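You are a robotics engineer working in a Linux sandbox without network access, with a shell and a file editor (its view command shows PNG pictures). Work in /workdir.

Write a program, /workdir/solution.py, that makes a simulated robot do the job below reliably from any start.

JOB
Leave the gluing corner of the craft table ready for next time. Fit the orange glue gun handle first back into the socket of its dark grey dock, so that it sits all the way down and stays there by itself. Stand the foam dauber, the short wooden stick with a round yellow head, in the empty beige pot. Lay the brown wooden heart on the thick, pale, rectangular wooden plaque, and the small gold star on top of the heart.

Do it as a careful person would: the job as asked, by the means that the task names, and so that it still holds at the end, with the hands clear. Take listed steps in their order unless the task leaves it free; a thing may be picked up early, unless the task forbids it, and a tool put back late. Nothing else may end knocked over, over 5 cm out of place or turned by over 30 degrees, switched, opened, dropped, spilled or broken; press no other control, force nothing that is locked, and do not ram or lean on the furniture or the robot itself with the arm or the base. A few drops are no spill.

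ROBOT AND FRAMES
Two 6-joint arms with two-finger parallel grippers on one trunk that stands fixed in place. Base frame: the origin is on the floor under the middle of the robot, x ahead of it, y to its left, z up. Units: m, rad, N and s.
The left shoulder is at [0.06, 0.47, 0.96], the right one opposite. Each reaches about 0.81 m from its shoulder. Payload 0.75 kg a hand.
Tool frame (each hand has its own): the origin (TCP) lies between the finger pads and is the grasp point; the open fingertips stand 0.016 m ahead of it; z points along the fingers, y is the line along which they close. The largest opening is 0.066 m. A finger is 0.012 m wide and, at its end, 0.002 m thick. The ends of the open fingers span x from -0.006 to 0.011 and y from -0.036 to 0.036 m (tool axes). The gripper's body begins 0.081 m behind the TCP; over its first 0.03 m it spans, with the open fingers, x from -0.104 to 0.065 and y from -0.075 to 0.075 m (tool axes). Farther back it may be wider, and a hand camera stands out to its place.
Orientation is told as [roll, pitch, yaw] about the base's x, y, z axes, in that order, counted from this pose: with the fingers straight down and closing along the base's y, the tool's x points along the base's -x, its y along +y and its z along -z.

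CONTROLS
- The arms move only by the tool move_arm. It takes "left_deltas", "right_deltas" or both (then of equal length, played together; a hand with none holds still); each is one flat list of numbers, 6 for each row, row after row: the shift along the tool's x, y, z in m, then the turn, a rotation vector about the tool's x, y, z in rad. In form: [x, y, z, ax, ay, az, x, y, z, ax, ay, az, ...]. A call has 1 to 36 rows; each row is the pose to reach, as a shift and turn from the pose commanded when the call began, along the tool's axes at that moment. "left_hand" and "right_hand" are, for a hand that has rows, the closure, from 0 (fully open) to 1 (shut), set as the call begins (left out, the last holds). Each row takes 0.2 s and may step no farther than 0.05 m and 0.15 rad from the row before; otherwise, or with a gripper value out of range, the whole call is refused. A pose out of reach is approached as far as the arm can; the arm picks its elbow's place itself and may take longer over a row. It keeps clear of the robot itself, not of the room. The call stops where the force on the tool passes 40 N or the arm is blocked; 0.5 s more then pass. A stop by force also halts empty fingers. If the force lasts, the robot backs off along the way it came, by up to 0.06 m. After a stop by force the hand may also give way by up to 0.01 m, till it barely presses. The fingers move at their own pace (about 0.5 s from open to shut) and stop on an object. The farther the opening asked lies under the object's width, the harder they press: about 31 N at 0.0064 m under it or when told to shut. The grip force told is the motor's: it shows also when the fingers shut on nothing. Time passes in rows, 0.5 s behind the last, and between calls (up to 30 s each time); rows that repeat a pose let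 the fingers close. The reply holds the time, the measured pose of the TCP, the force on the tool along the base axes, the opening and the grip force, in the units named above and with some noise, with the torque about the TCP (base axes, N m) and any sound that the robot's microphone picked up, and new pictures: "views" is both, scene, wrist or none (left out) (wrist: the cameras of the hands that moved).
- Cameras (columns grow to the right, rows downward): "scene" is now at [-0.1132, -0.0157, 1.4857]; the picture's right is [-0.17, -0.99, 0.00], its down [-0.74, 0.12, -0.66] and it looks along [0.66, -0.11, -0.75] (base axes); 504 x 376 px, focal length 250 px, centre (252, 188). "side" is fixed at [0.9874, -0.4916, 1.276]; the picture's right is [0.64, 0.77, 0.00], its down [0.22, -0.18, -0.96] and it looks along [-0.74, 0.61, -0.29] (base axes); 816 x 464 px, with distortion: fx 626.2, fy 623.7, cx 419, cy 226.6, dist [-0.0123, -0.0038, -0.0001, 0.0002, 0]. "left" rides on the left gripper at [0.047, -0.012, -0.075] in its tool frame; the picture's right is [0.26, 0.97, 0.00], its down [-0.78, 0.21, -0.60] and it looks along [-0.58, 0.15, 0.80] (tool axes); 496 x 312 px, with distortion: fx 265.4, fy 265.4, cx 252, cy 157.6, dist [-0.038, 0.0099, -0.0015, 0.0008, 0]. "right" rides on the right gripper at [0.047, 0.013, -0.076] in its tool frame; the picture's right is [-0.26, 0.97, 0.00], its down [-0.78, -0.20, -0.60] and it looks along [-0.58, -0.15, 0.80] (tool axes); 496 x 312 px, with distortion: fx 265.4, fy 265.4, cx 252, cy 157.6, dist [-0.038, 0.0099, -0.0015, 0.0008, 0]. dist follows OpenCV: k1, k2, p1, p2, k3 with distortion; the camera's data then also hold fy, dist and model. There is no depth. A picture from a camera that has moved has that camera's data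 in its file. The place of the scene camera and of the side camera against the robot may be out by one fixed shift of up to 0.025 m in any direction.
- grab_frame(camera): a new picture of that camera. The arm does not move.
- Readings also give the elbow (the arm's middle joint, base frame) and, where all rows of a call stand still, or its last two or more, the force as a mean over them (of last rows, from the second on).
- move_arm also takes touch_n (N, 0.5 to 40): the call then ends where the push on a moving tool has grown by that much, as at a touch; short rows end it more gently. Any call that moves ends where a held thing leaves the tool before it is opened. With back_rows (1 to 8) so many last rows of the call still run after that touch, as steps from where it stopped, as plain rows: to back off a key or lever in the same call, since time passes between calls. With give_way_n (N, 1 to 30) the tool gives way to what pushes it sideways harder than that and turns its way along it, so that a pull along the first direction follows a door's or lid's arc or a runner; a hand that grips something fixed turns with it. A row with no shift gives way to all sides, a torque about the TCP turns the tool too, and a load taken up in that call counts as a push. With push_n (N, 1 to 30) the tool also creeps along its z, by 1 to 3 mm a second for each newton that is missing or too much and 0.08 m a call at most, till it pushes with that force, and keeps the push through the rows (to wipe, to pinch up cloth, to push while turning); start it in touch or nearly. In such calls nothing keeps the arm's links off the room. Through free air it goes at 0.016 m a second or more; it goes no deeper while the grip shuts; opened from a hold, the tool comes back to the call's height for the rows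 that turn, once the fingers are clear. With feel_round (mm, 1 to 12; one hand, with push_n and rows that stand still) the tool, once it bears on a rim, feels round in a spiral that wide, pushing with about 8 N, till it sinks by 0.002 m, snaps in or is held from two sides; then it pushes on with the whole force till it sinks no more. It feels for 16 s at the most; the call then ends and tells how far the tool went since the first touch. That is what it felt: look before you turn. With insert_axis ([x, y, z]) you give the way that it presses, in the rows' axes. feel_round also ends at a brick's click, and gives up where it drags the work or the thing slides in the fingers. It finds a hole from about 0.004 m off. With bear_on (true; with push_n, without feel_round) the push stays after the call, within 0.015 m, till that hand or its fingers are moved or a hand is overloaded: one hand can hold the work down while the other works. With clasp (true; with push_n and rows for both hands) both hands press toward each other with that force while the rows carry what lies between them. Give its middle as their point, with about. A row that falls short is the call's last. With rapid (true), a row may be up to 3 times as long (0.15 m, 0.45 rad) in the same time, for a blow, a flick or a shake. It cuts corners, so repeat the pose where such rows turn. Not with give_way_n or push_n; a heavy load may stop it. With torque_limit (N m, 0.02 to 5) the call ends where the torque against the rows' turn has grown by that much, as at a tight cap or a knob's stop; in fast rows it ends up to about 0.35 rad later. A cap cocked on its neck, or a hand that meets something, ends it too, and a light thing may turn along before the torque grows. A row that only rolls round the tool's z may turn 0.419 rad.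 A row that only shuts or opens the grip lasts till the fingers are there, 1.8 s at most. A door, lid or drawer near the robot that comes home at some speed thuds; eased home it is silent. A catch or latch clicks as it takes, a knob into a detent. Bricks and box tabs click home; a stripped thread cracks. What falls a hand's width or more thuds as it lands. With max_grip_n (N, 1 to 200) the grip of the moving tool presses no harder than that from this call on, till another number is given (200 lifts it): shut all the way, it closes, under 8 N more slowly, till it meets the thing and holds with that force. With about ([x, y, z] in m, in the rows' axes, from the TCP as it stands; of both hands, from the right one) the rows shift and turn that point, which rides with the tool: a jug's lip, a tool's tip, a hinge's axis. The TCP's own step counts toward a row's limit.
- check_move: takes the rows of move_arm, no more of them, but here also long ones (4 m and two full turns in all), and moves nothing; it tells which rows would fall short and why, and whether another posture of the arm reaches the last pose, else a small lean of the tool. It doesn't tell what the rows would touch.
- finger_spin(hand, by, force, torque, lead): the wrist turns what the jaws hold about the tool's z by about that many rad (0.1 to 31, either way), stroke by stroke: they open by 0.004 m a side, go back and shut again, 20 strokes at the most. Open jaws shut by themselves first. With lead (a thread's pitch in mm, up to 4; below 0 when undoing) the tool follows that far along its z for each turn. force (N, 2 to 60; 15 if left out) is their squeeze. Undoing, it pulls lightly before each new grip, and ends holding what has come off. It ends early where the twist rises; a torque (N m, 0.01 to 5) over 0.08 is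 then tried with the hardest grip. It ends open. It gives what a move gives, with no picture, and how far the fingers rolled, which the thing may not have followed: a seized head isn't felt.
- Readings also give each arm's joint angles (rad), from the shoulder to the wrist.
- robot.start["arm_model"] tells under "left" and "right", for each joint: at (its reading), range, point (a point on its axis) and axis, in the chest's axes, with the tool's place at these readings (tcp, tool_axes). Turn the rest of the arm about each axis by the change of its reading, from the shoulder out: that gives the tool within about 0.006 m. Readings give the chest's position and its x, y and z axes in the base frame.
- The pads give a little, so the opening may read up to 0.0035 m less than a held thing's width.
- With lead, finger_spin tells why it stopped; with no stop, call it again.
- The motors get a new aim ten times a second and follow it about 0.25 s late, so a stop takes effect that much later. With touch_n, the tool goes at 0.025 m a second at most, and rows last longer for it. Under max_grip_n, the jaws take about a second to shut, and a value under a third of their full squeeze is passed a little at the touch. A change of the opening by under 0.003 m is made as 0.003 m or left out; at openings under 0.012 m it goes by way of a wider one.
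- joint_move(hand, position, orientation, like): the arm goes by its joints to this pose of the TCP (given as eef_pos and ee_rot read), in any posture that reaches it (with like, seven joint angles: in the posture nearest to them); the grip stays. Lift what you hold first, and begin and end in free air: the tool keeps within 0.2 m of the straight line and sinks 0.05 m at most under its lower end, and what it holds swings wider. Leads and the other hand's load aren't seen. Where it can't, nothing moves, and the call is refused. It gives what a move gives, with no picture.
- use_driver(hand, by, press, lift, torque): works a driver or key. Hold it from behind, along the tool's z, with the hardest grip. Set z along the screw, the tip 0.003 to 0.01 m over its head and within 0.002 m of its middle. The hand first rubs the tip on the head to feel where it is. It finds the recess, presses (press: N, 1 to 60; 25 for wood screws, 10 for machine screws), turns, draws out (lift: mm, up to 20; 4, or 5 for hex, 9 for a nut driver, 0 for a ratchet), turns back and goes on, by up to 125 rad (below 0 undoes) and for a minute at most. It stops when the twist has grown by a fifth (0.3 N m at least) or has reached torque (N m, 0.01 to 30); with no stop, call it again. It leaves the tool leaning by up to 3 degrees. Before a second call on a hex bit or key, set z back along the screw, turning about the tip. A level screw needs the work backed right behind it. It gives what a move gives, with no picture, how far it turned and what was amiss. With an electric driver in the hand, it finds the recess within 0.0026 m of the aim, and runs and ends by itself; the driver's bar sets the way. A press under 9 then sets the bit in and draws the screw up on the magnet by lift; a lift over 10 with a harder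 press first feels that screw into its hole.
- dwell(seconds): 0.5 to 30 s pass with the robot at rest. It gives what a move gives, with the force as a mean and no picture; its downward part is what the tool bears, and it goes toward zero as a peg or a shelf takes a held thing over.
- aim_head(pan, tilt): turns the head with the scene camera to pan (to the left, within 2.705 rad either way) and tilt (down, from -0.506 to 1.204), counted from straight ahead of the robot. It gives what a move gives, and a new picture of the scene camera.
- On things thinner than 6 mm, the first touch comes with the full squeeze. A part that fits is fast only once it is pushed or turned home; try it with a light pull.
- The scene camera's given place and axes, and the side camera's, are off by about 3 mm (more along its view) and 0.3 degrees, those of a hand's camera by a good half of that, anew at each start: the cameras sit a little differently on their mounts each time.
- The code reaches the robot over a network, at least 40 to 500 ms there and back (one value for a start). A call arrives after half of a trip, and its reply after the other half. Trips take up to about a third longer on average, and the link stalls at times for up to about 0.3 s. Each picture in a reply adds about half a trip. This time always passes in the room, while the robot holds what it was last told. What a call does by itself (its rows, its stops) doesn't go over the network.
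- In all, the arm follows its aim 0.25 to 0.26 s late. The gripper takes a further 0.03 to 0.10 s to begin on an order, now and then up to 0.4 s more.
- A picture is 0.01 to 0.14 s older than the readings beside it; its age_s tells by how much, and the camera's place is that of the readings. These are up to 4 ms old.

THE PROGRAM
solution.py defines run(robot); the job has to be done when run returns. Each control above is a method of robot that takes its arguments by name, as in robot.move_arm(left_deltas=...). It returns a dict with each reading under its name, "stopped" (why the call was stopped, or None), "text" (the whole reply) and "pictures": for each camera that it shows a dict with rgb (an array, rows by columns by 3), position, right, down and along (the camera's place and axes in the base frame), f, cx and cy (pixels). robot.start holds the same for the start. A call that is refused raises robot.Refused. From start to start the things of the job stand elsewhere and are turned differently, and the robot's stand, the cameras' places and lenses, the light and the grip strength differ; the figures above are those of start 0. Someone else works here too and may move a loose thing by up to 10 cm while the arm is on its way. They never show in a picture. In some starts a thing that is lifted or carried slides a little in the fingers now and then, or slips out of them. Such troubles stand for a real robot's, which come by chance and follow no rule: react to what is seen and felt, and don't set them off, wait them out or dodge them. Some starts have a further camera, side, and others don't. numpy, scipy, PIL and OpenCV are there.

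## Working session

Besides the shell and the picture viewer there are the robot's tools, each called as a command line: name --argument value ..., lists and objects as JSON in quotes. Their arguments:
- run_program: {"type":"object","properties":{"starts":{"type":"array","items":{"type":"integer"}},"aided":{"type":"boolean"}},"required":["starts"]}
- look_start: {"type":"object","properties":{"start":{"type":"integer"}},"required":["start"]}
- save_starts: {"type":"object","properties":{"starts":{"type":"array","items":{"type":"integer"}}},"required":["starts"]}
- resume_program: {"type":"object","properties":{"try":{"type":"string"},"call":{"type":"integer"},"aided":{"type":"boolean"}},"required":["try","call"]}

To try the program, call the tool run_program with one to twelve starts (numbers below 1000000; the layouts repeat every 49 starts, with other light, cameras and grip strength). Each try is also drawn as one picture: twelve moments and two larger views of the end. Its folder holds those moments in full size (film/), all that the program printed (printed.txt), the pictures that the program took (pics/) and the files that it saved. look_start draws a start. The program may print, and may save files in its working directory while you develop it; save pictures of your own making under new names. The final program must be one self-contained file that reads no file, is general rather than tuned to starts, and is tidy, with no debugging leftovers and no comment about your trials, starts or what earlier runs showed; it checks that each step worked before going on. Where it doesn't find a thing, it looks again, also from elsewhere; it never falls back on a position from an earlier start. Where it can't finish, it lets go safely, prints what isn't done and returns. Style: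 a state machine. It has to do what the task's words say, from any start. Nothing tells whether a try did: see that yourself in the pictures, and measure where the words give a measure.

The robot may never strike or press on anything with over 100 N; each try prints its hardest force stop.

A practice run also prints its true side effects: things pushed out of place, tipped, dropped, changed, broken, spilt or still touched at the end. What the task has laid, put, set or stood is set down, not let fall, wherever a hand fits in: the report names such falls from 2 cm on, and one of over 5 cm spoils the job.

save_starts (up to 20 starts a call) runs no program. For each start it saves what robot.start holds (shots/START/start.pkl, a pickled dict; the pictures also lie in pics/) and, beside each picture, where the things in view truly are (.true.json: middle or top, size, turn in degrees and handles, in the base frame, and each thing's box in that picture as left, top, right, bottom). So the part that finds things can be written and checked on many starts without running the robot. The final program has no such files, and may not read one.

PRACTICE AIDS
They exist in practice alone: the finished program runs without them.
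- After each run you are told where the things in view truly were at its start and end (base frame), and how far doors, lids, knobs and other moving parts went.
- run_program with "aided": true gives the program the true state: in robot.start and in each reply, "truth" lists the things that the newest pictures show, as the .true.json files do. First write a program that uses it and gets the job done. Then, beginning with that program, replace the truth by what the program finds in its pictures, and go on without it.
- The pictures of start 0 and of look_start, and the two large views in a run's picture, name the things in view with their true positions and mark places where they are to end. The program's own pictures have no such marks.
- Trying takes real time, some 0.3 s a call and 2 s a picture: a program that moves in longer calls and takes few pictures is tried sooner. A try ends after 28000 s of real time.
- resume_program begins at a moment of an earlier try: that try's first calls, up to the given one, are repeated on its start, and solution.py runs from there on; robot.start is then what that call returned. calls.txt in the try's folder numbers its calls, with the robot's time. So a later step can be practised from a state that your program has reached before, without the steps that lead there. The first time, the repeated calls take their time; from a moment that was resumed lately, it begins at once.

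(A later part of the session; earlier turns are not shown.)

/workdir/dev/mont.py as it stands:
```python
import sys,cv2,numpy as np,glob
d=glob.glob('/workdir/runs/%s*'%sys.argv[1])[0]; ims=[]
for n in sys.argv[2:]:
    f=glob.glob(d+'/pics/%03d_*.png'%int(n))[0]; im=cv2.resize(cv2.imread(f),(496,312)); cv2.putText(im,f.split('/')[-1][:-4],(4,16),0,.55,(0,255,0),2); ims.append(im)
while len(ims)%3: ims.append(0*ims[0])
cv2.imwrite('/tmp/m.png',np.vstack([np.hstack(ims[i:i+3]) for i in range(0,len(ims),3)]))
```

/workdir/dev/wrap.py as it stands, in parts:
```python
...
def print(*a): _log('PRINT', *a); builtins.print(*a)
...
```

View /tmp/m233.png

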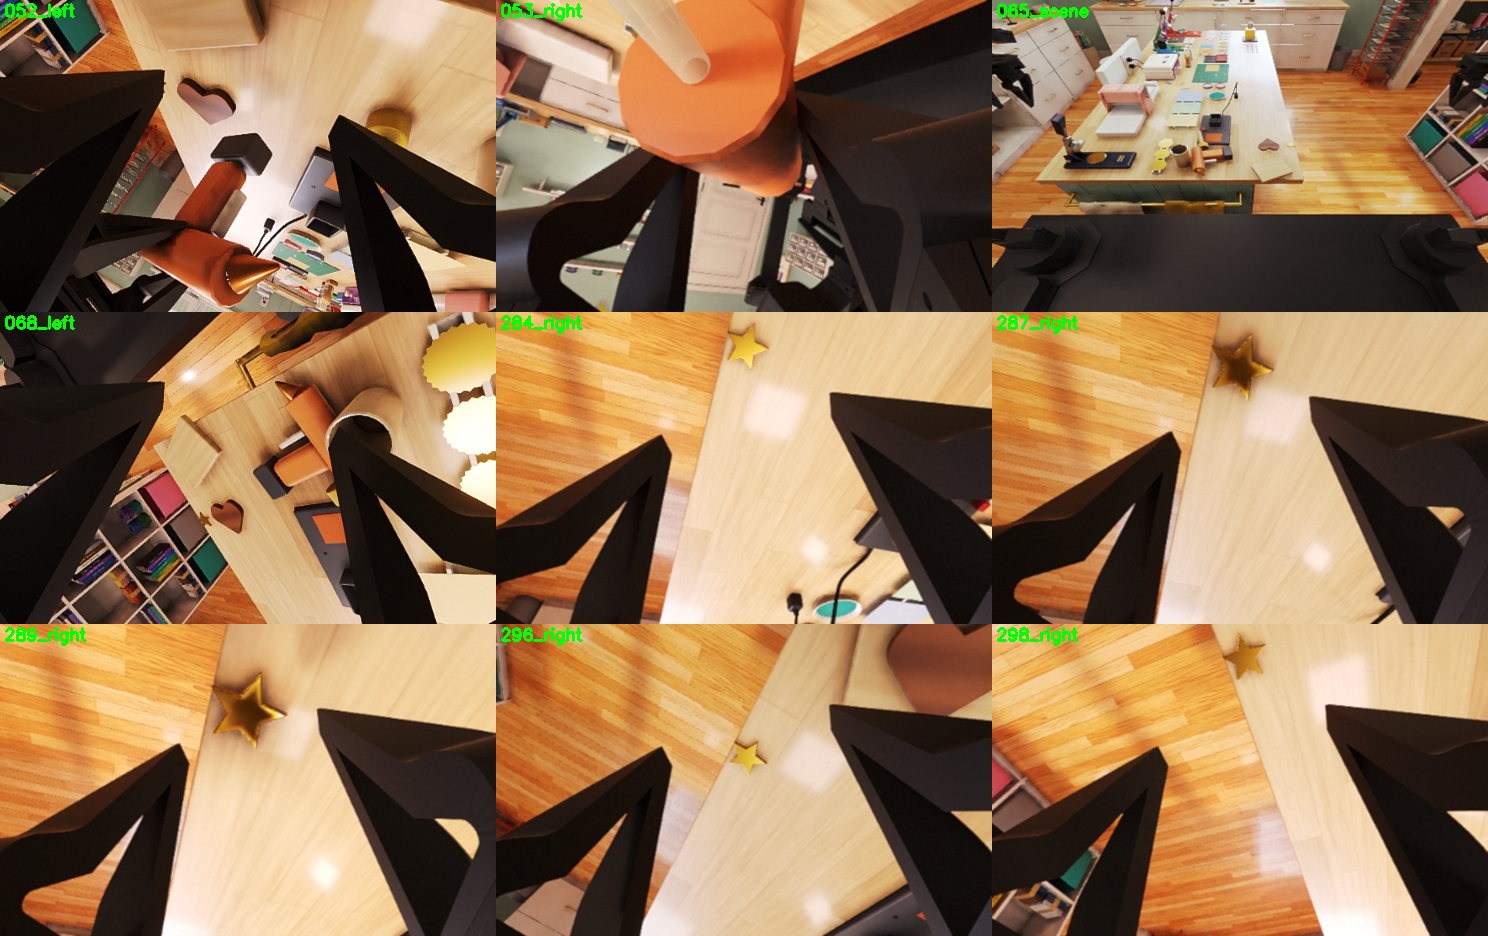

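```bash
cd /workdir; python dev/mont.py 041_start235 54 64 76 79 200 202 212 214 245; cp /tmp/m.png /tmp/m235.png; python dev/mont.py 041_start233 22 65 99 ; python - <<'E'
import cv2,numpy as np
ims=[]
for n in ('022','065','099'):
    im=cv2.imread(f'/workdir/runs/041_start233/pics/{n}_scene.png')[120:230,140:320]
    ims.append(cv2.resize(im,None,fx=3,fy=3,interpolation=cv2.INTER_CUBIC))
cv2.imwrite('/tmp/z233.png',np.hstack(ims))
E
```

```text
(no output)
```

View /tmp/m235.png

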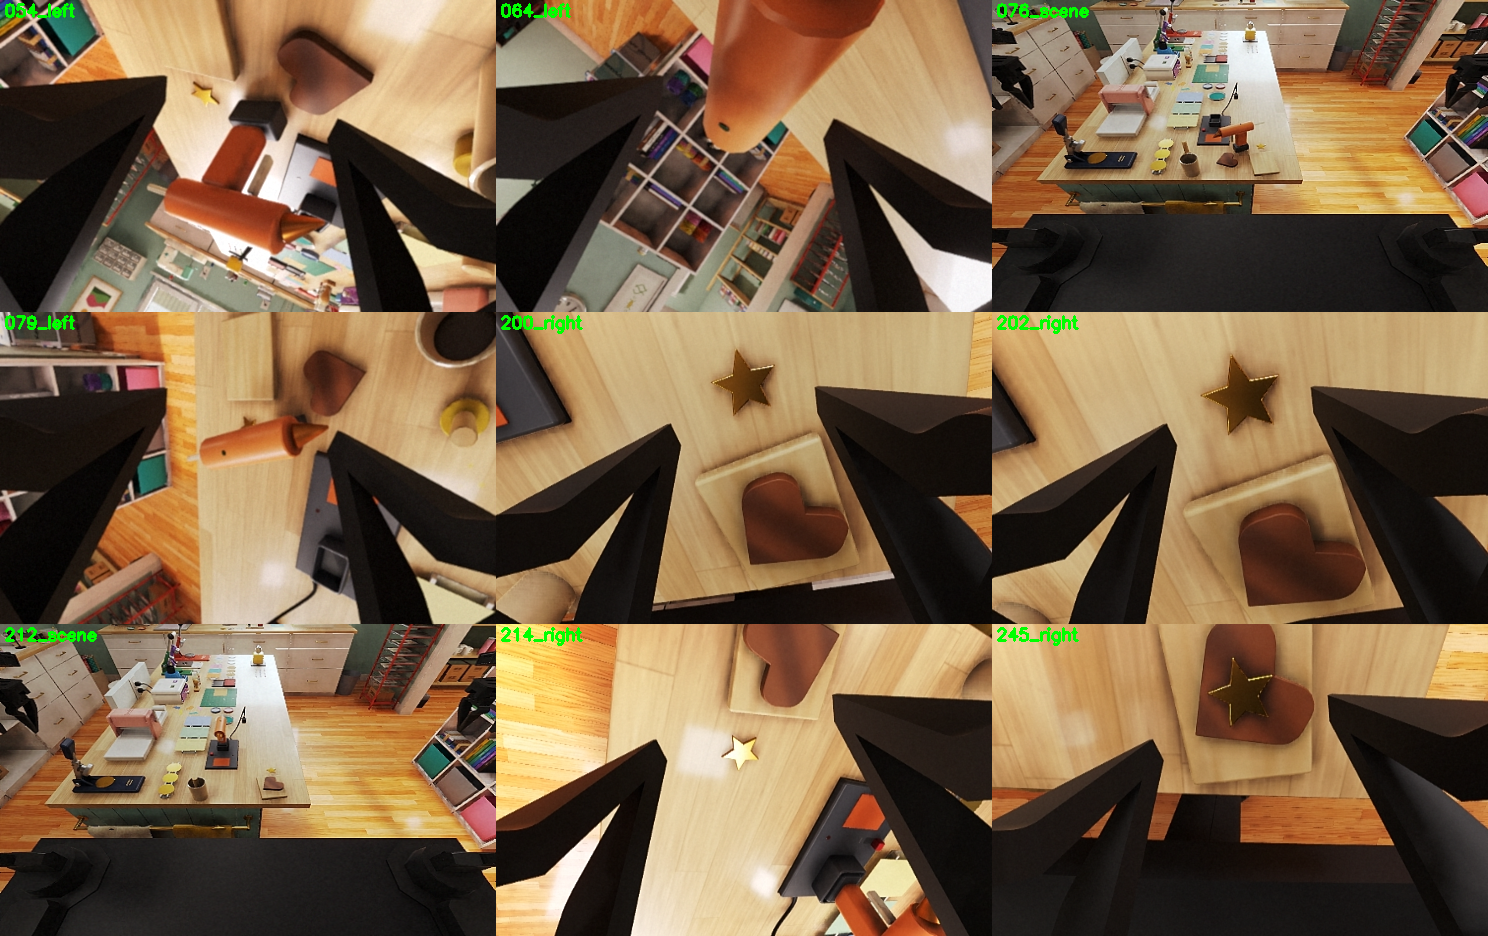

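View /tmp/z233.png

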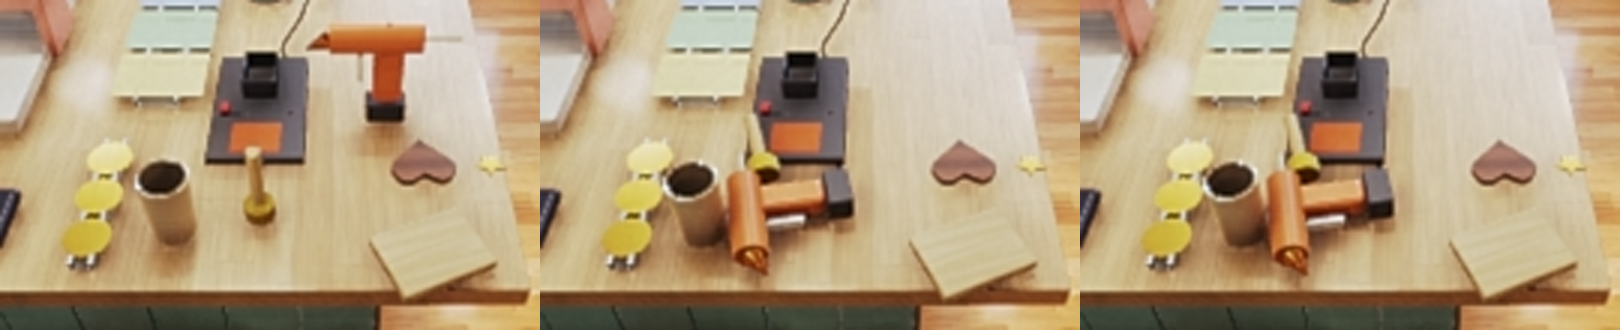

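```bash
cd /workdir; cmp solution.py runs/041_start237/solution.py && echo "same file as tried"; grep -n -E "^(import|from) " solution.py; grep -n -i -E "open\(|pickle|imread|imwrite|truth|debug|trial|TODO|start [0-9]" solution.py; grep -n "print(" solution.py; awk 'length>120' solution.py | wc -l; python -c "import solution; print('import ok')"; head -20 solution.py
```

```text
same file as tried
7:import copy
8:import enum
9:import itertools
10:import math
11:from collections import Counter, namedtuple
13:import cv2
14:import numpy as np
15:from numpy.linalg import inv, norm
16:from scipy.spatial import ConvexHull, cKDTree
17:from scipy.spatial.transform import Rotation
1975:            print(f'{action.__name__}: {setback}')
2438:        print('Not done: ' + '; '.join(undone) + '.' if undone else 'The gluing corner is ready.')
0
import ok
"""Tidies the gluing corner: gun into its dock, dauber into its pot, heart on the plaque, star on the heart.

The things are found by matching their known shapes to the edges and colours in the pictures.
One Kalman filter holds their poses together with the errors of the arms and cameras.
A state machine (class Job) takes the steps in order and checks each by touch and by sight.
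"""
import copy
import enum
import itertools
import math
from collections import Counter, namedtuple

import cv2
import numpy as np
from numpy.linalg import inv, norm
from scipy.spatial import ConvexHull, cKDTree
from scipy.spatial.transform import Rotation

# ---------------------------------------------------------------------------------- geometry
```

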